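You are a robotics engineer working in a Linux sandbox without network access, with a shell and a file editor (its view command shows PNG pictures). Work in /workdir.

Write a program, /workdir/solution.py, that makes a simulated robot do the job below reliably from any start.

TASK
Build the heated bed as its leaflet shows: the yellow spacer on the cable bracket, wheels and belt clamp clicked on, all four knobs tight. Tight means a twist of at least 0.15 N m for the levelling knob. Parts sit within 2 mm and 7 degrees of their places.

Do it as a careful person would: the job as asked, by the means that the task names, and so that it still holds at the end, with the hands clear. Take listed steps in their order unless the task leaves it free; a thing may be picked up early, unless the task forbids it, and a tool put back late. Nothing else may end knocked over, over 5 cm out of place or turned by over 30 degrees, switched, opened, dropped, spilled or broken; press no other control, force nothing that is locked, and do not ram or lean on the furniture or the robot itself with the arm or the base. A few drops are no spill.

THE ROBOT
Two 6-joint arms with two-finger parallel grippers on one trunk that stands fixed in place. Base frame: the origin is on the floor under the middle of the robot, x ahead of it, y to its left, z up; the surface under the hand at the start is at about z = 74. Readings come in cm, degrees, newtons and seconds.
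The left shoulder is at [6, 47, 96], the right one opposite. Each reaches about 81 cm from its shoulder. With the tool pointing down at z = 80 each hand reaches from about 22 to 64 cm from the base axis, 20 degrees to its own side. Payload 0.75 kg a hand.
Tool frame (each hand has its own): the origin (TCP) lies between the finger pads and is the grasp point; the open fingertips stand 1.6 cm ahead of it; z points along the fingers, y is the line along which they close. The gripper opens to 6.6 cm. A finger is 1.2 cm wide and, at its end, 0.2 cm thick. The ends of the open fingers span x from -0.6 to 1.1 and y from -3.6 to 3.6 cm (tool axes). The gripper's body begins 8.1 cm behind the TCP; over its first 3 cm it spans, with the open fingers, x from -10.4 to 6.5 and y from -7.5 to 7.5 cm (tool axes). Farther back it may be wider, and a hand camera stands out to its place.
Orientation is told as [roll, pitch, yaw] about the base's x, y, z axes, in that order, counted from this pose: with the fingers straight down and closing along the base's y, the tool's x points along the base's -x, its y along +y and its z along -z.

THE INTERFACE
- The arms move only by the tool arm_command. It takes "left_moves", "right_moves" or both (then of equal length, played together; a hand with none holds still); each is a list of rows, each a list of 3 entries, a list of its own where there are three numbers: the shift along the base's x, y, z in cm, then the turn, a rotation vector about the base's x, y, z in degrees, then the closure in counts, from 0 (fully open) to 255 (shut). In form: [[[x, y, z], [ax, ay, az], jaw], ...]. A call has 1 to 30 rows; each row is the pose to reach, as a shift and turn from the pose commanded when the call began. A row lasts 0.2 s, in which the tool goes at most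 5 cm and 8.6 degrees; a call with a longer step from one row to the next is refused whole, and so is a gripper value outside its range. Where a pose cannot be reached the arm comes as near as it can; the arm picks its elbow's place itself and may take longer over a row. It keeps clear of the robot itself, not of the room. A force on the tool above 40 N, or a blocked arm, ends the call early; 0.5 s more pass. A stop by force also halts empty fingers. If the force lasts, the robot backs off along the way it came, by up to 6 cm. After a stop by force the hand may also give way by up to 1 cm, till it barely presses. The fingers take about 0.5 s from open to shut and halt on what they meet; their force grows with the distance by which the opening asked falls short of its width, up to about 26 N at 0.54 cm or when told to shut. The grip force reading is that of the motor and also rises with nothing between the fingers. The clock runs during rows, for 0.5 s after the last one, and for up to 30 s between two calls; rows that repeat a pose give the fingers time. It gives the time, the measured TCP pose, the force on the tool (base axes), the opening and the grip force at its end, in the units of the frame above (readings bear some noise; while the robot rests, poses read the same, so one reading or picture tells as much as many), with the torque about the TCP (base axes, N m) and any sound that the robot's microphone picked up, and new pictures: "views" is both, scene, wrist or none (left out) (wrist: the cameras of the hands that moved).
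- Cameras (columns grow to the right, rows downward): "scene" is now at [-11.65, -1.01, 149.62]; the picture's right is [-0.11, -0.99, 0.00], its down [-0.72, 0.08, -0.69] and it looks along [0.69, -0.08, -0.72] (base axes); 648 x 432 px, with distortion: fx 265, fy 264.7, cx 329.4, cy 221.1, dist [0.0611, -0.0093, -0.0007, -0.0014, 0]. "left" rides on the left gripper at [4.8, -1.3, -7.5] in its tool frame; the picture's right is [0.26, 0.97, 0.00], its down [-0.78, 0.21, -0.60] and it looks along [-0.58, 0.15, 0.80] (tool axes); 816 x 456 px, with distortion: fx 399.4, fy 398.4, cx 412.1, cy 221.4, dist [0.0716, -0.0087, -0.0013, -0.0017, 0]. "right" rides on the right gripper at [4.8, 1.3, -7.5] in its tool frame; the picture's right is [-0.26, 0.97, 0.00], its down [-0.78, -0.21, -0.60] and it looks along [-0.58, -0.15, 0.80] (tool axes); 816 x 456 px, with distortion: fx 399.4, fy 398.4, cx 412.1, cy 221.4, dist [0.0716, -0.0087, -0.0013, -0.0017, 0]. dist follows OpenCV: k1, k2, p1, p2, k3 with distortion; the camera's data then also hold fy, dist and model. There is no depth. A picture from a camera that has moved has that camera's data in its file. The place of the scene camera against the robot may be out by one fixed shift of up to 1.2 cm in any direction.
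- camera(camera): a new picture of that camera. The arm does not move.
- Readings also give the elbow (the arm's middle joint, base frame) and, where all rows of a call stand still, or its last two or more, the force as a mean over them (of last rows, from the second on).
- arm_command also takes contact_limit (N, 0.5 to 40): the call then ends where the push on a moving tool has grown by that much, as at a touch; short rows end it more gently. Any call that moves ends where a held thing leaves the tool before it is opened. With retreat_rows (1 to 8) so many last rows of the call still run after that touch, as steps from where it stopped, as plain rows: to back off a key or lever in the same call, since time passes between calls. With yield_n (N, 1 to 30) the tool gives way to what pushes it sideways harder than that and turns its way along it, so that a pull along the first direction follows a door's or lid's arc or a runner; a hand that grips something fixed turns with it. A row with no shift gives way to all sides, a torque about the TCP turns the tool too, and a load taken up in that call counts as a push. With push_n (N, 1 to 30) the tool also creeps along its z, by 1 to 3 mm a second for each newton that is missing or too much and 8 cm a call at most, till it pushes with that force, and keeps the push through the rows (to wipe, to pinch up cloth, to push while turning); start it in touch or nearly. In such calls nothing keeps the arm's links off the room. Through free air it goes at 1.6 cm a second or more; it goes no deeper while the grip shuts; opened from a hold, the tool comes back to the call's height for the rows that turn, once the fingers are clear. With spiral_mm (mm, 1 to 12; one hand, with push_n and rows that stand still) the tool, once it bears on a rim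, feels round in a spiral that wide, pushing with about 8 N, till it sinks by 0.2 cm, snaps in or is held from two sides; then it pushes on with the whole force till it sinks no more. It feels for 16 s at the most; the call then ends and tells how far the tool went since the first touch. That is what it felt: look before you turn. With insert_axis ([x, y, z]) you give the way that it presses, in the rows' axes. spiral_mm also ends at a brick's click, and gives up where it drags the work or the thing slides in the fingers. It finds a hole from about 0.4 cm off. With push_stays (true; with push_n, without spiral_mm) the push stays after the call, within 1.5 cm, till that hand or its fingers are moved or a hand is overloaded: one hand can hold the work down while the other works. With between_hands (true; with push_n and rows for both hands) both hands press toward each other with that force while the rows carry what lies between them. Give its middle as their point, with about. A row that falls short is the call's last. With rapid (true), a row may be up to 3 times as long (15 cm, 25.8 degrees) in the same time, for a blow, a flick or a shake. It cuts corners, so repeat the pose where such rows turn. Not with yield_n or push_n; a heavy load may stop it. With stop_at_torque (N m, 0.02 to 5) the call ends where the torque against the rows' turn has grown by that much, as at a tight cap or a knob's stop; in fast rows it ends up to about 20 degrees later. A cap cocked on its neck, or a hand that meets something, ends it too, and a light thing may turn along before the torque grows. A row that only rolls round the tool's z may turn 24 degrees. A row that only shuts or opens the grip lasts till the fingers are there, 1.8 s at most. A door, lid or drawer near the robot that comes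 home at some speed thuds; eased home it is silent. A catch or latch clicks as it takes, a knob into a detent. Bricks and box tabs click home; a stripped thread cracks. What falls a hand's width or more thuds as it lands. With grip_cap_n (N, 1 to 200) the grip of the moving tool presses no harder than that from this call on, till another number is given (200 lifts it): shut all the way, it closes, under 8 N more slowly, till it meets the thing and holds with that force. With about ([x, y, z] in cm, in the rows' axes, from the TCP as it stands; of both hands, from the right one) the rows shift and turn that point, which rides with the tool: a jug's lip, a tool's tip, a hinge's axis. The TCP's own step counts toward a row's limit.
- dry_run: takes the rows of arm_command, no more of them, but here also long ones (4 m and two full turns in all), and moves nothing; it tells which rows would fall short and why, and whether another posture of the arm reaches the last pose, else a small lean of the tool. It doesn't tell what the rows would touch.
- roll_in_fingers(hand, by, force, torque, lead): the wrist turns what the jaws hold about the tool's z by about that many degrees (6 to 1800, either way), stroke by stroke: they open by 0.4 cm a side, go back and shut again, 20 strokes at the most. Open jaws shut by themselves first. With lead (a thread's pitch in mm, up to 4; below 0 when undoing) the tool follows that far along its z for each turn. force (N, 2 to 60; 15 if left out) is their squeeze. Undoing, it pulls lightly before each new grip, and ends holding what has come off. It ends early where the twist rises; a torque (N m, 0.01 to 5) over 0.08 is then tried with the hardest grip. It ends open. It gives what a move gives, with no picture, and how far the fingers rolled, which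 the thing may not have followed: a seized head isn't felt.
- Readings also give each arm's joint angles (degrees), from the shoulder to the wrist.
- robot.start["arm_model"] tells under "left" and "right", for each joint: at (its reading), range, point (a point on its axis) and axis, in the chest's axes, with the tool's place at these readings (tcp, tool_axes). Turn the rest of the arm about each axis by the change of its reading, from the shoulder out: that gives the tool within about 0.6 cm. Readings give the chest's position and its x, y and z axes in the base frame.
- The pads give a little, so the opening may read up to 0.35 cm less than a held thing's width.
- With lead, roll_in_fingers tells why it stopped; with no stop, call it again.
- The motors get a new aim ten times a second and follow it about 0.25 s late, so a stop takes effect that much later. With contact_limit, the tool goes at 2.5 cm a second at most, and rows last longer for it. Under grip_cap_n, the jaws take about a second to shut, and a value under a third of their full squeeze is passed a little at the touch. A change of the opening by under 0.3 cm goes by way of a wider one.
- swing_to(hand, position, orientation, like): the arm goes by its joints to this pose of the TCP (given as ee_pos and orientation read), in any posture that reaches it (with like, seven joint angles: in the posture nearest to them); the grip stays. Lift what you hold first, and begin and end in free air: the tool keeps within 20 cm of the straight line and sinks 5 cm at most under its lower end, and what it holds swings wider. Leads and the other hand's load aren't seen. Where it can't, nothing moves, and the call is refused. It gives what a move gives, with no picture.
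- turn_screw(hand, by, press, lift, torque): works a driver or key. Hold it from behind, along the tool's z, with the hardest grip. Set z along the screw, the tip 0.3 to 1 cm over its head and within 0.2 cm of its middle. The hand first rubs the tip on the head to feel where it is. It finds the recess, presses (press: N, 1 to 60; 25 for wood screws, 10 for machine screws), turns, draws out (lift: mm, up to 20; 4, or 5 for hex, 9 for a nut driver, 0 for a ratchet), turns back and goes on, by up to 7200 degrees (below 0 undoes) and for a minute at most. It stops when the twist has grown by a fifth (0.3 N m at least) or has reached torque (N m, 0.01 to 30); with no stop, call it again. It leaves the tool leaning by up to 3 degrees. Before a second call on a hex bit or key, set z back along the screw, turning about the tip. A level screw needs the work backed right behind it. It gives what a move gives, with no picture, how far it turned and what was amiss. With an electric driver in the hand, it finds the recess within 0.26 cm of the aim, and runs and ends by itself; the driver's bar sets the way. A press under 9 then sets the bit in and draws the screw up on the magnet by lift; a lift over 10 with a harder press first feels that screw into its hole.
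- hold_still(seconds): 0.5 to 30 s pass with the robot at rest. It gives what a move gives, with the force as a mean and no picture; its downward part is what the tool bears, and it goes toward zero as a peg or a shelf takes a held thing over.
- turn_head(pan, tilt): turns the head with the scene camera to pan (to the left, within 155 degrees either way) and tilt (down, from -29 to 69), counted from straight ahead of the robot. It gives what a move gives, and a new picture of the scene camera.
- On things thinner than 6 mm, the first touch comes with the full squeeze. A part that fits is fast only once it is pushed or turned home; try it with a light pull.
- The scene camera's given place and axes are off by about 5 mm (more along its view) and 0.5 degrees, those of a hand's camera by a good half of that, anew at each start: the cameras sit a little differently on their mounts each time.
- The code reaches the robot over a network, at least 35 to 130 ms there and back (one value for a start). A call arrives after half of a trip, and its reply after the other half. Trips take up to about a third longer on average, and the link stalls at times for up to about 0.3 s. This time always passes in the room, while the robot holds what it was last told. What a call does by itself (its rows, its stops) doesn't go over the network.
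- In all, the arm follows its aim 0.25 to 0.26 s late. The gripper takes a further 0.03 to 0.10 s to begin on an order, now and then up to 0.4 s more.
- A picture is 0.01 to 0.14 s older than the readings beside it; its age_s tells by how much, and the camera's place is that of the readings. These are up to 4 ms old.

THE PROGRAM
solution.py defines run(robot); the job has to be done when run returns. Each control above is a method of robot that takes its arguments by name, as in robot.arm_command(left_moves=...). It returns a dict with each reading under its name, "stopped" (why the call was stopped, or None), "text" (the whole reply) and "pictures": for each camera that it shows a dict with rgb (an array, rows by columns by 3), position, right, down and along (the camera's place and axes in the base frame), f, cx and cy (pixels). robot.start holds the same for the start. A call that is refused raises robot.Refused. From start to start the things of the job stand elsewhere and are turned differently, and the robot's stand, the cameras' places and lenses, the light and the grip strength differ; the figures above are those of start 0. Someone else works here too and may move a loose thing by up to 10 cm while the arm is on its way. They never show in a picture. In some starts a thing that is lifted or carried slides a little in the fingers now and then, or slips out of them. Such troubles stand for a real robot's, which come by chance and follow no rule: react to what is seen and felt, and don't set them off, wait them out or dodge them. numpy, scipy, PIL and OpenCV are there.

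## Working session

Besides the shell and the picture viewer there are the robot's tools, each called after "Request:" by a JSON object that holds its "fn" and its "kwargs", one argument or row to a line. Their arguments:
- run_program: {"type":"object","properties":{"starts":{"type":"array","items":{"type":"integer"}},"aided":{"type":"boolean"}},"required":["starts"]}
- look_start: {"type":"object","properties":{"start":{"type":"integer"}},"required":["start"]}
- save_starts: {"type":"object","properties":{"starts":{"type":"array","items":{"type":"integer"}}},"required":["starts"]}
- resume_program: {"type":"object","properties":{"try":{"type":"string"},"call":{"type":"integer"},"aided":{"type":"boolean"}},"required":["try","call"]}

Start 0 reads:
t: 0.0
left_ee_pos: [28.32, 5.82, 105.83]
left_orientation: [1.2, 0.7, -0.2]
left_force: [0.4, 0.2, 0.2]
left_wrist_torque: [0.02, 0.01, -0.01]
left_width: 6.6
left_gripper_force: 0.1
left_joint angles: [61.5, 24.2, 0.0, 56.4, 0.1, 100.8, 61.3]
left_elbow: [14.48, 31.39, 120.9]
right_ee_pos: [37.8, -25.01, 101.92]
right_orientation: [-0.7, 0.9, 0.2]
right_force: [0.6, -0.4, 0.1]
right_wrist_torque: [0.03, -0.01, -0.02]
right_width: 6.6
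right_gripper_force: 0.1
right_joint angles: [34.7, 6.4, 0.0, 89.9, 0.0, 85.0, 34.5]
right_elbow: [13.59, -41.7, 125.2]
chest position: [-0.01, 0.01, 96.0]
chest axes: [[1.0, 0.0, 0.0], [0.0, 1.0, 0.0], [0.0, 0.0, 1.0]]
head pan, tilt: [-6.3, 46.2]
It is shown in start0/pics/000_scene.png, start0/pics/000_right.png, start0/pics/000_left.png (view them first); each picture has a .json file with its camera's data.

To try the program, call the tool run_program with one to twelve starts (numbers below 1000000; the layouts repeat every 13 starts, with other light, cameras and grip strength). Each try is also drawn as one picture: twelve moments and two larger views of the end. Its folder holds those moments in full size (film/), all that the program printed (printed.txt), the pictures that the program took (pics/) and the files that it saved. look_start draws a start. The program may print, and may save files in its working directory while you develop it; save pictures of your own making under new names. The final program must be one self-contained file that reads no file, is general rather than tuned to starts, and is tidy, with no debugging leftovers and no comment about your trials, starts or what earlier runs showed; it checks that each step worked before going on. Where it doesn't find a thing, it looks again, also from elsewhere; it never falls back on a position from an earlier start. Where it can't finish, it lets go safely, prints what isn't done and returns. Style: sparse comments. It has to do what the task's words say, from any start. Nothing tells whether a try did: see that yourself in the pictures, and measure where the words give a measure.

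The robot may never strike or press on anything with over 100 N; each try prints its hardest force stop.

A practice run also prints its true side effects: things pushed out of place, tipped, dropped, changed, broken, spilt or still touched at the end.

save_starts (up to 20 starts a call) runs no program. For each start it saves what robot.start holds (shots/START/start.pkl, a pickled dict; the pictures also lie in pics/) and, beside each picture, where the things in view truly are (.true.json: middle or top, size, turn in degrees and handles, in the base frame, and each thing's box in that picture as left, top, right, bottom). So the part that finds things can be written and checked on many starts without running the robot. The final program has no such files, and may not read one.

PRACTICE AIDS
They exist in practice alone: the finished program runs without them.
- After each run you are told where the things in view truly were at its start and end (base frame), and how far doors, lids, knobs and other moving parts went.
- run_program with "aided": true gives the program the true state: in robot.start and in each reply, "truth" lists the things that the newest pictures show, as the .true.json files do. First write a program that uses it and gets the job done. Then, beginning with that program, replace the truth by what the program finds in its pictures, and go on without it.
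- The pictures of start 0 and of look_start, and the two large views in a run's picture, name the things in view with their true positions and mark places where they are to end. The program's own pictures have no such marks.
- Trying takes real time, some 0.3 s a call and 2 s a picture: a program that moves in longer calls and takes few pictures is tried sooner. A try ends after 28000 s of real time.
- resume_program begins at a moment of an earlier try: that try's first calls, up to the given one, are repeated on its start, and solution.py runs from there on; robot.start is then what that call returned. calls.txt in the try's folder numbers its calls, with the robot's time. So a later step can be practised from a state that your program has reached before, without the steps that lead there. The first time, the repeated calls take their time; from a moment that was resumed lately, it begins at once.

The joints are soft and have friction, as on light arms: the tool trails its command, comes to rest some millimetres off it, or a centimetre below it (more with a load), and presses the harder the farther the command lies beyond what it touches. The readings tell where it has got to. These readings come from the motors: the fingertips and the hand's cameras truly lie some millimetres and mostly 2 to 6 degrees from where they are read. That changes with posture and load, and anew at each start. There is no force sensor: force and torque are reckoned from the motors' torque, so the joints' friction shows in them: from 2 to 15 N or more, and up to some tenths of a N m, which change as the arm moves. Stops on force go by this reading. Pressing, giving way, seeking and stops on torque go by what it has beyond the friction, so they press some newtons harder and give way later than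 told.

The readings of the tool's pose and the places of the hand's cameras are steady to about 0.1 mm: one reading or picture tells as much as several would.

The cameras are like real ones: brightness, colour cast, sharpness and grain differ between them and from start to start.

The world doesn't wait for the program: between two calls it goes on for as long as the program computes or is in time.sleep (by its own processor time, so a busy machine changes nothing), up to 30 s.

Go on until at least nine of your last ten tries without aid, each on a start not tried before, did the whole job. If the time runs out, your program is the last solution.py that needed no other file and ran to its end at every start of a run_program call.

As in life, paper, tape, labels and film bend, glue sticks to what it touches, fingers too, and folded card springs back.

```bash
cd /workdir; ls -laR . | head -50; cat start0/pics/*.json
```

```text
.:
total 16
drwxr-xr-x  4 agent agent 4096 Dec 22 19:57 .
drwxr-xr-x 22 root  root  4096 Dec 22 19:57 ..
drwxr-xr-x  2 agent agent 4096 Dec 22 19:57 pics
drwxr-xr-x  3 agent agent 4096 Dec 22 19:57 start0

./pics:
total 8
drwxr-xr-x 2 agent agent 4096 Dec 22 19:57 .
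drwxr-xr-x 4 agent agent 4096 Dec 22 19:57 ..

./start0:
total 12
drwxr-xr-x 3 agent agent 4096 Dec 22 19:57 .
drwxr-xr-x 4 agent agent 4096 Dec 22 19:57 ..
drwxr-xr-x 2 agent agent 4096 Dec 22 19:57 pics

./start0/pics:
total 1224
drwxr-xr-x 2 agent agent   4096 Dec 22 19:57 .
drwxr-xr-x 3 agent agent   4096 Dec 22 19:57 ..
-rw-r--r-- 1 agent agent    274 Jan  1  1970 000_left.json
-rw-r--r-- 1 agent agent 507709 Jan  1  1970 000_left.png
-rw-r--r-- 1 agent agent    279 Jan  1  1970 000_right.json
-rw-r--r-- 1 agent agent 387535 Jan  1  1970 000_right.png
-rw-r--r-- 1 agent agent    278 Jan  1  1970 000_scene.json
-rw-r--r-- 1 agent agent 335336 Jan  1  1970 000_scene.png
{"position": [23.58, 4.5, 113.33], "right": [-0.2531, 0.9671, 0.0241], "down": [0.7829, 0.1902, 0.5924], "along": [0.5684, 0.1688, -0.8053], "f": 399.4, "cx": 412.1, "cy": 221.4, "fy": 398.4, "dist": [0.0716, -0.0087, -0.0013, -0.0017, 0], "model": "radial", "age_s": 0.052}{"position": [33.09, -23.68, 109.43], "right": [0.2521, 0.9676, -0.0148], "down": [0.7858, -0.1958, 0.5866], "along": [0.5647, -0.1595, -0.8098], "f": 399.4, "cx": 412.1, "cy": 221.4, "fy": 398.4, "dist": [0.0716, -0.0087, -0.0013, -0.0017, 0], "model": "radial", "age_s": 0.043}{"position": [-11.65, -1.01, 149.62], "right": [-0.1101, -0.9939, 0.0], "down": [-0.7172, 0.0794, -0.6923], "along": [0.6881, -0.0762, -0.7216], "f": 265.0, "cx": 329.4, "cy": 221.1, "fy": 264.7, "dist": [0.0611, -0.0093, -0.0007, -0.0014, 0], "model": "radial", "age_s": 0.021}
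```

View /workdir/start0/pics/000_scene.png

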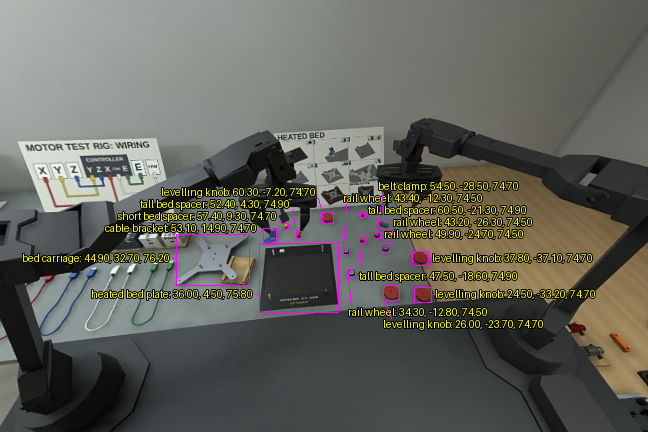

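View /workdir/start0/pics/000_right.png

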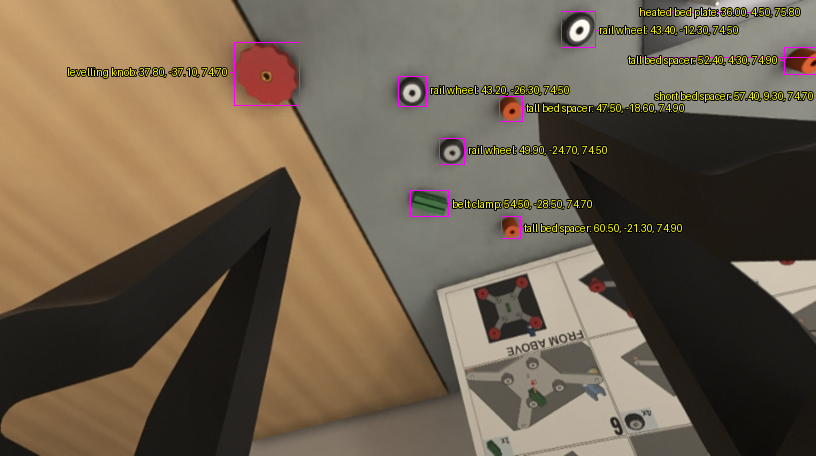

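View /workdir/start0/pics/000_left.png

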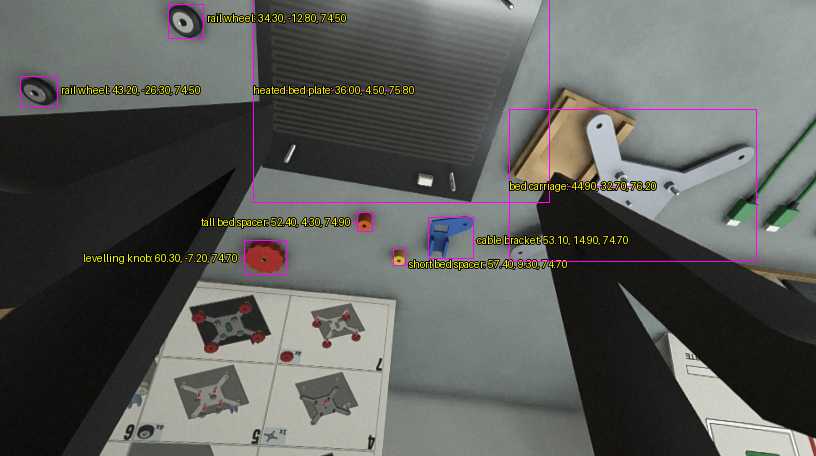

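Request:
{"fn": "save_starts", "kwargs": {
  "starts": [0,1,2,3,4,5,6,7,8,9,10,11,12]
}}

```text
shots/0: start.pkl, pics/000_scene.true.json, pics/000_right.true.json, pics/000_left.true.json
shots/1: start.pkl, pics/000_scene.true.json, pics/000_right.true.json, pics/000_left.true.json
shots/2: start.pkl, pics/000_scene.true.json, pics/000_right.true.json, pics/000_left.true.json
shots/3: start.pkl, pics/000_scene.true.json, pics/000_right.true.json, pics/000_left.true.json
shots/4: start.pkl, pics/000_scene.true.json, pics/000_right.true.json, pics/000_left.true.json
shots/5: start.pkl, pics/000_scene.true.json, pics/000_right.true.json, pics/000_left.true.json
shots/6: start.pkl, pics/000_scene.true.json, pics/000_right.true.json, pics/000_left.true.json
shots/7: start.pkl, pics/000_scene.true.json, pics/000_right.true.json, pics/000_left.true.json
shots/8: start.pkl, pics/000_scene.true.json, pics/000_right.true.json, pics/000_left.true.json
shots/9: start.pkl, pics/000_scene.true.json, pics/000_right.true.json, pics/000_left.true.json
shots/10: start.pkl, pics/000_scene.true.json, pics/000_right.true.json, pics/000_left.true.json
shots/11: start.pkl, pics/000_scene.true.json, pics/000_right.true.json, pics/000_left.true.json
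shots/12: start.pkl, pics/000_scene.true.json, pics/000_right.true.json, pics/000_left.true.json
```

```bash
cd /workdir; nproc; free -g; python3 -c "import cv2,scipy,numpy,sys;print(cv2.__version__,scipy.__version__,numpy.__version__,sys.version)"; pip list 2>/dev/null | head -50
```

```text
2
               total        used        free      shared  buff/cache   available
Mem:               3           0           3           0           0           3
Swap:              0           0           0
4.12.0 1.16.1 2.3.5 3.13.15 (main, Aug  5 2026, 12:25:43) [GCC 15.3.0]
```

```bash
cd /workdir; ls -R shots/0; cat shots/0/pics/000_scene.true.json; python3 -c "
import pickle
d=pickle.load(open('shots/0/start.pkl','rb'))
for k,v in d.items():
    if k=='pictures':
        for c,p in v.items(): print(c,{a:(b if a!='rgb' else b.shape) for a,b in p.items()})
    else: print(k,':',v)
"
```

```text
shots/0:
pics
start.pkl

shots/0/pics:
000_left.json
000_left.png
000_left.true.json
000_right.json
000_right.png
000_right.true.json
000_scene.json
000_scene.png
000_scene.true.json
{"time_s": 0.0, "things": [{"name": "heated bed plate", "centre": [36.0, 4.5, 75.8], "size": [23.5, 23.5, 3.6], "yaw": -91.0, "tilt": 0, "foot_top_z": [74.0, 77.6], "box": [259, 243, 338, 312]}, {"name": "cable bracket", "centre": [53.1, 14.9, 74.7], "size": [5.0, 5.8, 1.4], "yaw": -87.0, "tilt": 0, "foot_top_z": [74.0, 75.4], "box": [263, 228, 276, 244]}, {"name": "short bed spacer", "centre": [57.4, 9.3, 74.7], "size": [1.6, 1.6, 1.5], "yaw": -109.0, "tilt": 0, "foot_top_z": [74.0, 75.5], "box": [283, 223, 288, 229]}, {"name": "tall bed spacer", "centre": [60.5, -21.3, 74.9], "size": [1.6, 1.6, 1.8], "yaw": -31.0, "tilt": 0, "foot_top_z": [74.0, 75.8], "box": [360, 212, 364, 217]}, {"name": "tall bed spacer",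 "centre": [52.4, 4.3, 74.9], "size": [1.6, 1.6, 1.8], "yaw": 23.0, "tilt": 0, "foot_top_z": [74.0, 75.8], "box": [296, 231, 301, 238]}, {"name": "tall bed spacer", "centre": [47.5, -18.6, 74.9], "size": [1.6, 1.6, 1.8], "yaw": -135.0, "tilt": 0, "foot_top_z": [74.0, 75.8], "box": [359, 237, 364, 243]}, {"name": "bed carriage", "centre": [44.9, 32.7, 76.2], "size": [19.4, 19.4, 2.1], "yaw": -95.0, "tilt": 6, "foot_top_z": [74.0, 78.4], "box": [176, 234, 249, 285]}, {"name": "rail wheel", "centre": [43.4, -12.3, 74.5], "size": [2.4, 2.2, 1.0], "yaw": -124.0, "tilt": 0, "foot_top_z": [74.0, 75.0], "box": [343, 248, 349, 254]}, {"name": "rail wheel", "centre": [34.3, -12.8, 74.5], "size": [2.4, 2.2, 1.0], "yaw": 86.0, "tilt": 0, "foot_top_z": [74.0, 75.0], "box": [348, 269, 355, 276]}, {"name": "rail wheel", "centre": [49.9, -24.7, 74.5], "size": [2.4, 2.2, 1.0], "yaw": -108.0, "tilt": 0, "foot_top_z": [74.0, 75.0], "box": [373, 232, 380, 238]}, {"name": "rail wheel", "centre": [43.2, -26.3, 74.5], "size": [2.4, 2.2, 1.0], "yaw": -156.0, "tilt": 0, "foot_top_z": [74.0, 75.0], "box": [381, 246, 389, 252]}, {"name": "belt clamp", "centre": [54.5, -28.5, 74.7], "size": [1.4, 3.6, 1.4], "yaw": -38.0, "tilt": 0, "foot_top_z": [74.0, 75.4], "box": [378, 220, 389, 228]}, {"name": "levelling knob", "centre": [26.0, -23.7, 74.7], "size": [4.7, 4.7, 1.4], "yaw": -173.0, "tilt": 0, "foot_top_z": [74.0, 75.4], "box": [383, 285, 399, 300]}, {"name": "levelling knob", "centre": [24.5, -33.2, 74.7], "size": [4.7, 4.7, 1.4], "yaw": 155.0, "tilt": 0, "foot_top_z": [74.0, 75.4], "box": [414, 287, 431, 302]}, {"name": "levelling knob", "centre": [60.3, -7.2, 74.7], "size": [4.7, 4.7, 1.4], "yaw": 77.0, "tilt": 0, "foot_top_z": [74.0, 75.4], "box": [322, 212, 333, 223]}, {"name": "levelling knob",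 "centre": [37.8, -37.1, 74.7], "size": [4.7, 4.7, 1.4], "yaw": -100.0, "tilt": 0, "foot_top_z": [74.0, 75.4], "box": [412, 251, 428, 265]}]}stopped : None
text : t: 0.0
left_ee_pos: [28.32, 5.82, 105.83]
left_orientation: [1.2, 0.7, -0.2]
left_force: [0.4, 0.2, 0.2]
left_wrist_torque: [0.02, 0.01, -0.01]
left_width: 6.6
left_gripper_force: 0.1
left_joint angles: [61.5, 24.2, 0.0, 56.4, 0.1, 100.8, 61.3]
left_elbow: [14.48, 31.39, 120.9]
right_ee_pos: [37.8, -25.01, 101.92]
right_orientation: [-0.7, 0.9, 0.2]
right_force: [0.6, -0.4, 0.1]
right_wrist_torque: [0.03, -0.01, -0.02]
right_width: 6.6
right_gripper_force: 0.1
right_joint angles: [34.7, 6.4, 0.0, 89.9, 0.0, 85.0, 34.5]
right_elbow: [13.59, -41.7, 125.2]
chest position: [-0.01, 0.01, 96.0]
chest axes: [[1.0, 0.0, 0.0], [0.0, 1.0, 0.0], [0.0, 0.0, 1.0]]
head pan, tilt: [-6.3, 46.2]
t : 0.0
left_ee_pos : [28.32, 5.82, 105.83]
left_orientation : [1.2, 0.7, -0.2]
left_force : [0.4, 0.2, 0.2]
left_wrist_torque : [0.02, 0.01, -0.01]
left_width : 6.6
left_gripper_force : 0.1
left_joint angles : [61.5, 24.2, 0.0, 56.4, 0.1, 100.8, 61.3]
left_elbow : [14.48, 31.39, 120.9]
right_ee_pos : [37.8, -25.01, 101.92]
right_orientation : [-0.7, 0.9, 0.2]
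right_force : [0.6, -0.4, 0.1]
right_wrist_torque : [0.03, -0.01, -0.02]
right_width : 6.6
right_gripper_force : 0.1
right_joint angles : [34.7, 6.4, 0.0, 89.9, 0.0, 85.0, 34.5]
right_elbow : [13.59, -41.7, 125.2]
chest position : [-0.01, 0.01, 96.0]
chest axes : [[1.0, 0.0, 0.0], [0.0, 1.0, 0.0], [0.0, 0.0, 1.0]]
head pan, tilt : [-6.3, 46.2]
scene {'position': array([-11.65,  -1.01, 149.62]), 'right': array([-0.1101, -0.9939,  0.    ]), 'down': array([-0.7172,  0.0794, -0.6923]), 'along': array([ 0.6881, -0.0762, -0.7216]), 'f': 265.0, 'cx': 329.4, 'cy': 221.1, 'fy': 264.7, 'dist': array([ 0.0611, -0.0093, -0.0007, -0.0014,  0.    ]), 'model': 'radial', 'age_s': 0.021, 'rgb': (432, 648, 3)}
right {'position': array([ 33.09, -23.68, 109.43]), 'right': array([ 0.2521,  0.9676, -0.0148]), 'down': array([ 0.7858, -0.1958,  0.5866]), 'along': array([ 0.5647, -0.1595, -0.8098]), 'f': 399.4, 'cx': 412.1, 'cy': 221.4, 'fy': 398.4, 'dist': array([ 0.0716, -0.0087, -0.0013, -0.0017,  0.    ]), 'model': 'radial', 'age_s': 0.043, 'rgb': (456, 816, 3)}
left {'position': array([ 23.58,   4.5 , 113.33]), 'right': array([-0.2531,  0.9671,  0.0241]), 'down': array([0.7829, 0.1902, 0.5924]), 'along': array([ 0.5684,  0.1688, -0.8053]), 'f': 399.4, 'cx': 412.1, 'cy': 221.4, 'fy': 398.4, 'dist': array([ 0.0716, -0.0087, -0.0013, -0.0017,  0.    ]), 'model': 'radial', 'age_s': 0.052, 'rgb': (456, 816, 3)}
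arm_model : {'left': {'at': [61.53, 24.2, 0.0, 56.44, 0.05, 100.77, 61.27], 'range': [[-175.0, 175.0], [-104.0, 70.0], [0.0, 0.0], [2.0, 178.0], [-175.0, 175.0], [-105.0, 126.0], [-175.0, 175.0]], 'point': [[6.0, 47.0, -4.81], [6.0, 47.0, 0.0], [6.0, 47.0, 0.0], [14.45, 31.42, 24.92], [23.86, 14.07, 28.18], [28.57, 5.4, 29.8], [28.43, 5.62, 19.33]], 'axis': [[0.0, 0.0, -1.0], [0.879, 0.4768, 0.0], [0.0, 0.0, 0.0], [0.879, 0.4768, 0.0], [-0.4704, 0.8673, -0.1627], [0.8791, 0.4766, -0.0009], [0.0125, -0.0212, 0.9997]], 'slides': [False, False, False, False, False, False, False], 'tcp': [28.32, 5.82, 9.83], 'tool_axes': [[-0.9999, 0.0037, 0.0118], [0.0039, 0.9998, 0.0212], [-0.0117, 0.0212, -0.9997]]}, 'right': {'at': [34.7, 6.35, 0.0, 89.87, -0.01, 84.96, 34.48], 'range': [[-175.0, 175.0], [-104.0, 70.0], [0.0, 0.0], [2.0, 178.0], [-175.0, 175.0], [-105.0, 126.0], [-175.0, 175.0]], 'point': [[6.0, -47.0, -4.8], [6.0, -47.0, 0.0], [6.0, -47.0, 0.0], [13.59, -41.74, 29.16], [29.94, -30.42, 26.99], [38.12, -24.77, 25.9], [37.94, -24.89, 15.43]], 'axis': [[0.0, 0.0, 1.0], [-0.5692, 0.8222, 0.0], [0.0, 0.0, 0.0], [-0.5692, 0.8222, 0.0], [0.8173, 0.5659, -0.1084], [-0.5692, 0.8222, -0.0002], [-0.0168, -0.0119, -0.9998]], 'slides': [False, False, False, False, False, False, False], 'tcp': [37.79, -25.0, 5.93], 'tool_axes': [[-0.9999, -0.0029, 0.016], [-0.0031, 0.9999, -0.0118], [-0.016, -0.0119, -0.9998]]}}
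```

```bash
cd /workdir; python3 -c "
import json,glob
for s in range(13):
    seen={}
    print('=== start',s)
    for c in ['scene','left','right']:
        for t in json.load(open(f'shots/{s}/pics/000_{c}.true.json'))['things']:
            seen[(t['name'],tuple(t['centre']))]=t
    for k in sorted(seen):
        t=seen[k]; print('  ',t['name'],t['centre'],t['yaw'],t['tilt'],t['size'] if s==0 or 'plate' in t['name'] or 'carr' in t['name'] else '',t['foot_top_z'] if 'plate' in t['name'] or 'carr' in t['name'] else '', {a:b for a,b in t.items() if a not in ('name','centre','yaw','tilt','size','foot_top_z','box')} or '')
"
python3 -c "
import cv2,numpy as np
ims=[cv2.imread(f'/workdir/shots/{s}/pics/000_scene.png') for s in range(13)]
for k in range(0,12,4):
    g=np.vstack([np.hstack(ims[k:k+2]),np.hstack(ims[k+2:k+4])])
    cv2.imwrite(f'/workdir/pics/scenes{k}.png',cv2.resize(g,None,fx=1.4,fy=1.4,interpolation=cv2.INTER_CUBIC))
"
```

```text
=== start 0
   bed carriage [44.9, 32.7, 76.2] -95.0 6 [19.4, 19.4, 2.1] [74.0, 78.4] 
   belt clamp [54.5, -28.5, 74.7] -38.0 0 [1.4, 3.6, 1.4]  
   cable bracket [53.1, 14.9, 74.7] -87.0 0 [5.0, 5.8, 1.4]  
   heated bed plate [36.0, 4.5, 75.8] -91.0 0 [23.5, 23.5, 3.6] [74.0, 77.6] 
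   levelling knob [24.5, -33.2, 74.7] 155.0 0 [4.7, 4.7, 1.4]  
   levelling knob [26.0, -23.7, 74.7] -173.0 0 [4.7, 4.7, 1.4]  
   levelling knob [37.8, -37.1, 74.7] -100.0 0 [4.7, 4.7, 1.4]  
   levelling knob [60.3, -7.2, 74.7] 77.0 0 [4.7, 4.7, 1.4]  
   rail wheel [34.3, -12.8, 74.5] 86.0 0 [2.4, 2.2, 1.0]  
   rail wheel [43.2, -26.3, 74.5] -156.0 0 [2.4, 2.2, 1.0]  
   rail wheel [43.4, -12.3, 74.5] -124.0 0 [2.4, 2.2, 1.0]  
   rail wheel [49.9, -24.7, 74.5] -108.0 0 [2.4, 2.2, 1.0]  
   short bed spacer [57.4, 9.3, 74.7] -109.0 0 [1.6, 1.6, 1.5]  
   tall bed spacer [47.5, -18.6, 74.9] -135.0 0 [1.6, 1.6, 1.8]  
   tall bed spacer [52.4, 4.3, 74.9] 23.0 0 [1.6, 1.6, 1.8]  
   tall bed spacer [60.5, -21.3, 74.9] -31.0 0 [1.6, 1.6, 1.8]  
=== start 1
   bed carriage [41.4, 27.9, 76.4] 77.0 8 [19.4, 19.4, 2.1] [74.0, 78.9] 
   belt clamp [37.6, -22.2, 74.7] -159.0 0   
   cable bracket [59.4, 18.6, 74.7] -22.0 0   
   heated bed plate [39.9, -0.9, 75.8] -92.0 0 [23.5, 23.5, 3.6] [74.0, 77.6] 
   levelling knob [23.8, -19.3, 74.7] -105.0 0   
   levelling knob [25.8, -28.9, 74.7] -66.0 0   
   levelling knob [34.4, -34.0, 74.7] -98.0 0   
   levelling knob [57.0, -25.6, 74.7] -58.0 0   
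   rail wheel [23.7, -4.6, 74.5] -8.0 0   
   rail wheel [41.2, -29.0, 74.5] 65.0 0   
   rail wheel [45.6, -34.4, 74.5] 99.0 0   
   rail wheel [63.5, -23.9, 74.5] -21.0 0   
   short bed spacer [62.6, -17.3, 74.7] -178.0 0   
   tall bed spacer [49.2, -20.9, 74.9] -75.0 0   
   tall bed spacer [49.9, -28.2, 74.9] 167.0 0   
   tall bed spacer [60.8, -12.6, 74.9] 35.0 0   
=== start 2
   bed carriage [45.9, 28.8, 75.0] -178.0 0 [19.4, 19.4, 2.1] [74.0, 76.1] 
   belt clamp [59.6, 4.5, 74.7] -49.0 0   
   cable bracket [60.1, 13.2, 74.7] -170.0 0   
   heated bed plate [42.4, 3.1, 75.8] -97.0 0 [23.5, 23.5, 3.6] [74.0, 77.6] 
   levelling knob [36.6, -32.6, 74.7] 60.0 0   
   levelling knob [41.0, -17.1, 74.7] 95.0 0   
   levelling knob [49.0, -22.9, 74.7] 60.0 0   
   levelling knob [71.0, -23.2, 74.7] 169.0 0   
   rail wheel [25.2, -22.7, 74.5] 127.0 0   
   rail wheel [49.6, -32.3, 74.5] -29.0 0   
   rail wheel [57.0, -19.4, 74.5] 29.0 0   
   rail wheel [60.1, -9.7, 74.5] 78.0 0   
   short bed spacer [35.5, -25.7, 74.7] 27.0 0   
   tall bed spacer [48.7, -15.7, 74.9] -102.0 0   
   tall bed spacer [61.5, -21.0, 74.9] 123.0 0   
   tall bed spacer [62.2, -15.5, 74.9] 62.0 0   
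=== start 3
   bed carriage [40.8, 34.3, 76.5] 120.0 4 [19.4, 19.4, 2.1] [74.4, 78.5] 
   belt clamp [52.0, -25.5, 74.7] 51.0 0   
   cable bracket [54.0, 30.9, 74.7] 91.0 0   
   heated bed plate [45.4, 5.2, 75.8] -83.0 0 [23.5, 23.5, 3.6] [74.0, 77.6] 
   levelling knob [27.4, -31.4, 74.7] 168.0 0   
   levelling knob [36.2, -26.5, 74.7] -103.0 0   
   levelling knob [45.2, -25.9, 74.7] 102.0 0   
   levelling knob [49.3, -17.1, 74.7] 146.0 0   
   rail wheel [27.3, -14.6, 74.5] 165.0 0   
   rail wheel [50.9, -31.3, 74.5] -98.0 0   
   rail wheel [62.9, -18.9, 74.5] 169.0 0   
   rail wheel [67.4, -21.2, 74.5] -56.0 0   
   short bed spacer [55.6, -35.4, 74.7] 107.0 0   
   tall bed spacer [39.8, -33.4, 74.9] -142.0 0   
   tall bed spacer [56.9, -23.8, 74.9] -48.0 0   
   tall bed spacer [62.0, 0.7, 74.9] 118.0 0   
=== start 4
   bed carriage [51.8, 29.9, 75.9] 96.0 4 [19.4, 19.4, 2.1] [74.0, 77.9] 
   belt clamp [36.4, -31.0, 74.7] 96.0 0   
   cable bracket [57.8, 25.9, 74.7] -100.0 0   
   heated bed plate [40.0, 5.0, 75.8] -87.0 0 [23.5, 23.5, 3.6] [74.0, 77.6] 
   levelling knob [41.7, -21.9, 74.7] 46.0 0   
   levelling knob [44.3, -30.2, 74.7] 67.0 0   
   levelling knob [46.4, -13.5, 74.7] -65.0 0   
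   levelling knob [59.9, -12.7, 74.7] 52.0 0   
   rail wheel [30.2, -17.8, 74.5] 9.0 0   
   rail wheel [30.4, -26.1, 74.5] 99.0 0   
   rail wheel [32.2, -11.8, 74.5] -177.0 0   
   rail wheel [51.5, -26.4, 74.5] -92.0 0   
   short bed spacer [59.3, -18.8, 74.7] -122.0 0   
   tall bed spacer [31.3, -30.8, 74.9] 91.0 0   
   tall bed spacer [57.1, -0.1, 74.9] -177.0 0   
   tall bed spacer [60.6, -24.1, 74.9] 1.0 0   
=== start 5
   bed carriage [43.8, 29.8, 76.7] 115.0 2 [19.4, 19.4, 2.1] [75.1, 78.2] 
   belt clamp [37.0, -38.7, 74.7] 48.0 0   
   cable bracket [62.0, 22.4, 74.7] 107.0 0   
   heated bed plate [38.3, 0.8, 75.8] -171.0 0 [23.5, 23.5, 3.6] [74.0, 77.6] 
   levelling knob [29.6, -33.0, 74.7] -118.0 0   
   levelling knob [35.0, -21.8, 74.7] 179.0 0   
   levelling knob [55.9, -20.0, 74.7] -70.0 0   
   levelling knob [56.9, -4.9, 74.7] -121.0 0   
   rail wheel [42.3, -33.7, 74.5] 127.0 0   
   rail wheel [45.4, -17.2, 74.5] 143.0 0   
   rail wheel [46.6, -23.9, 74.5] 13.0 0   
   rail wheel [61.9, 6.3, 74.5] 65.0 0   
   short bed spacer [61.7, -14.5, 74.7] -88.0 0   
   tall bed spacer [33.6, -16.7, 74.9] 140.0 0   
   tall bed spacer [52.4, -31.6, 74.9] -112.0 0   
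   tall bed spacer [62.2, -11.0, 74.9] -180.0 0   
=== start 6
   bed carriage [39.4, 30.4, 76.5] -136.0 9 [19.4, 19.4, 2.1] [74.0, 79.1] 
   belt clamp [62.4, 15.5, 74.7] -73.0 0   
   cable bracket [60.2, 23.2, 74.7] -141.0 0   
   heated bed plate [44.0, 1.0, 75.8] -90.0 0 [23.5, 23.5, 3.6] [74.0, 77.6] 
   levelling knob [27.2, 5.5, 74.7] -129.0 0   
   levelling knob [30.5, -19.0, 74.7] -102.0 0   
   levelling knob [39.9, -18.0, 74.7] 55.0 0   
   levelling knob [60.9, -10.1, 74.7] 148.0 0   
   rail wheel [27.3, -5.8, 74.5] 72.0 0   
   rail wheel [46.4, -14.5, 74.5] 108.0 0   
   rail wheel [58.1, -25.4, 74.5] 156.0 0   
   rail wheel [59.7, -20.8, 74.5] -33.0 0   
   short bed spacer [39.6, -28.9, 74.7] 141.0 0   
   tall bed spacer [28.7, -27.0, 74.9] 10.0 0   
   tall bed spacer [33.3, -28.2, 74.9] 142.0 0   
   tall bed spacer [44.4, -25.9, 74.9] 87.0 0   
=== start 7
   bed carriage [55.1, 19.3, 76.5] 26.0 9 [19.4, 19.4, 2.1] [74.0, 79.1] 
   belt clamp [56.1, -37.0, 74.7] 145.0 0   
   cable bracket [62.4, 6.7, 74.7] -19.0 0   
   heated bed plate [44.0, -9.0, 75.8] -90.0 0 [23.5, 23.5, 3.6] [74.0, 77.6] 
   levelling knob [27.7, -25.2, 74.7] 98.0 0   
   levelling knob [33.0, -40.7, 74.7] 58.0 0   
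   levelling knob [38.4, -27.1, 74.7] -76.0 0   
   levelling knob [55.7, -28.3, 74.7] -159.0 0   
   rail wheel [42.2, -35.9, 74.5] -150.0 0   
   rail wheel [49.6, -24.5, 74.5] 103.0 0   
   rail wheel [65.1, -39.4, 74.5] 164.0 0   
   rail wheel [66.3, -14.3, 74.5] 71.0 0   
   short bed spacer [63.2, -20.9, 74.7] -103.0 0   
   tall bed spacer [49.2, -40.1, 74.9] 157.0 0   
   tall bed spacer [60.4, -3.8, 74.9] 147.0 0   
   tall bed spacer [64.5, -30.3, 74.9] 61.0 0   
=== start 8
   bed carriage [39.0, 29.7, 76.8] -159.0 0 [19.4, 19.4, 2.1] [75.8, 77.9] 
   belt clamp [64.3, -28.0, 74.7] 24.0 0   
   cable bracket [64.5, 30.7, 74.7] -28.0 0   
   heated bed plate [44.0, 1.0, 75.8] -90.0 0 [23.5, 23.5, 3.6] [74.0, 77.6] 
   levelling knob [28.1, -11.3, 74.7] -84.0 0   
   levelling knob [28.8, -31.6, 74.7] 54.0 0   
   levelling knob [31.2, -23.1, 74.7] -114.0 0   
   levelling knob [42.7, -25.8, 74.7] -93.0 0   
   rail wheel [51.0, -16.2, 74.5] -31.0 0   
   rail wheel [56.2, -15.4, 74.5] -76.0 0   
   rail wheel [59.4, -7.8, 74.5] 67.0 0   
   rail wheel [63.6, 4.7, 74.5] 14.0 0   
   short bed spacer [37.0, -33.3, 74.7] 147.0 0   
   tall bed spacer [43.2, -19.9, 74.9] -126.0 0   
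   tall bed spacer [50.6, -30.1, 74.9] 58.0 0   
   tall bed spacer [55.3, -23.9, 74.9] 125.0 0   
=== start 9
   bed carriage [39.4, 24.1, 76.4] 83.0 8 [19.4, 19.4, 2.1] [74.0, 78.9] 
   belt clamp [52.7, -21.1, 74.7] -73.0 0   
   cable bracket [57.9, 15.4, 74.7] 124.0 0   
   heated bed plate [39.0, -4.0, 75.8] -90.0 0 [23.5, 23.5, 3.6] [74.0, 77.6] 
   levelling knob [22.7, -14.8, 74.7] -172.0 0   
   levelling knob [27.9, -31.4, 74.7] -50.0 0   
   levelling knob [43.3, -21.5, 74.7] 165.0 0   
   levelling knob [44.5, -31.2, 74.7] -172.0 0   
   rail wheel [35.5, -20.5, 74.5] -138.0 0   
   rail wheel [54.9, -8.3, 74.5] 57.0 0   
   rail wheel [55.7, -2.8, 74.5] 38.0 0   
   rail wheel [58.9, -32.1, 74.5] -84.0 0   
   short bed spacer [22.3, -37.9, 74.7] 143.0 0   
   tall bed spacer [36.4, -29.5, 74.9] 8.0 0   
   tall bed spacer [55.3, -27.2, 74.9] 63.0 0   
   tall bed spacer [60.4, -20.1, 74.9] 19.0 0   
=== start 10
   bed carriage [52.6, 22.5, 76.0] 93.0 6 [19.4, 19.4, 2.1] [74.0, 78.1] 
   belt clamp [70.4, -35.7, 74.7] 129.0 0   
   cable bracket [62.3, 4.3, 74.7] -165.0 0   
   heated bed plate [40.4, -4.1, 75.8] 86.0 0 [23.5, 23.5, 3.6] [74.0, 77.6] 
   levelling knob [35.8, -35.2, 74.7] -71.0 0   
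   levelling knob [45.1, -27.2, 74.7] -114.0 0   
   levelling knob [55.4, -40.9, 74.7] -97.0 0   
   levelling knob [63.5, -20.6, 74.7] 149.0 0   
   rail wheel [29.7, -39.2, 74.5] 159.0 0   
   rail wheel [35.9, -25.6, 74.5] -14.0 0   
   rail wheel [47.2, -43.4, 74.5] -95.0 0   
   rail wheel [50.5, -33.6, 74.5] -40.0 0   
   short bed spacer [57.2, -18.2, 74.7] -94.0 0   
   tall bed spacer [29.7, -24.1, 74.9] 138.0 0   
   tall bed spacer [46.2, -38.2, 74.9] -36.0 0   
   tall bed spacer [62.5, -12.1, 74.9] 103.0 0   
=== start 11
   bed carriage [42.7, 25.3, 76.8] -14.0 8 [19.4, 19.4, 2.1] [73.9, 79.6] 
   belt clamp [63.3, -29.0, 74.7] 69.0 0   
   cable bracket [57.5, 16.9, 74.7] 57.0 0   
   heated bed plate [44.0, -4.0, 75.8] -90.0 0 [23.5, 23.5, 3.6] [74.0, 77.6] 
   levelling knob [25.0, -13.1, 74.7] 61.0 0   
   levelling knob [30.9, -27.2, 74.7] 96.0 0   
   levelling knob [39.0, -31.3, 74.7] -90.0 0   
   levelling knob [55.2, -21.7, 74.7] 15.0 0   
   rail wheel [32.3, -36.2, 74.5] -165.0 0   
   rail wheel [42.5, -22.2, 74.5] -20.0 0   
   rail wheel [46.4, -36.0, 74.5] -87.0 0   
   rail wheel [62.0, -17.2, 74.5] 63.0 0   
   short bed spacer [59.7, -33.7, 74.7] -74.0 0   
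   tall bed spacer [27.3, -4.7, 74.9] 79.0 0   
   tall bed spacer [52.9, -29.6, 74.9] -2.0 0   
   tall bed spacer [59.6, -5.6, 74.9] -145.0 0   
=== start 12
   bed carriage [39.5, 28.9, 76.6] 85.0 7 [19.4, 19.4, 2.1] [73.9, 79.3] 
   belt clamp [53.0, -31.0, 74.7] -161.0 0   
   cable bracket [64.2, 5.3, 74.7] -167.0 0   
   heated bed plate [44.0, 1.0, 75.8] -90.0 0 [23.5, 23.5, 3.6] [74.0, 77.6] 
   levelling knob [26.9, -11.7, 74.7] -164.0 0   
   levelling knob [27.2, 0.7, 74.7] -150.0 0   
   levelling knob [42.9, -32.8, 74.7] -162.0 0   
   levelling knob [44.4, -24.9, 74.7] 63.0 0   
   rail wheel [49.0, -16.9, 74.5] -58.0 0   
   rail wheel [63.2, -12.3, 74.5] 47.0 0   
   rail wheel [64.2, 15.5, 74.5] -78.0 0   
   rail wheel [65.8, -19.7, 74.5] 165.0 0   
   short bed spacer [65.9, -28.7, 74.7] 9.0 0   
   tall bed spacer [29.9, -29.0, 74.9] -164.0 0   
   tall bed spacer [36.8, -28.4, 74.9] -8.0 0   
   tall bed spacer [57.5, -28.2, 74.9] 79.0 0   
```

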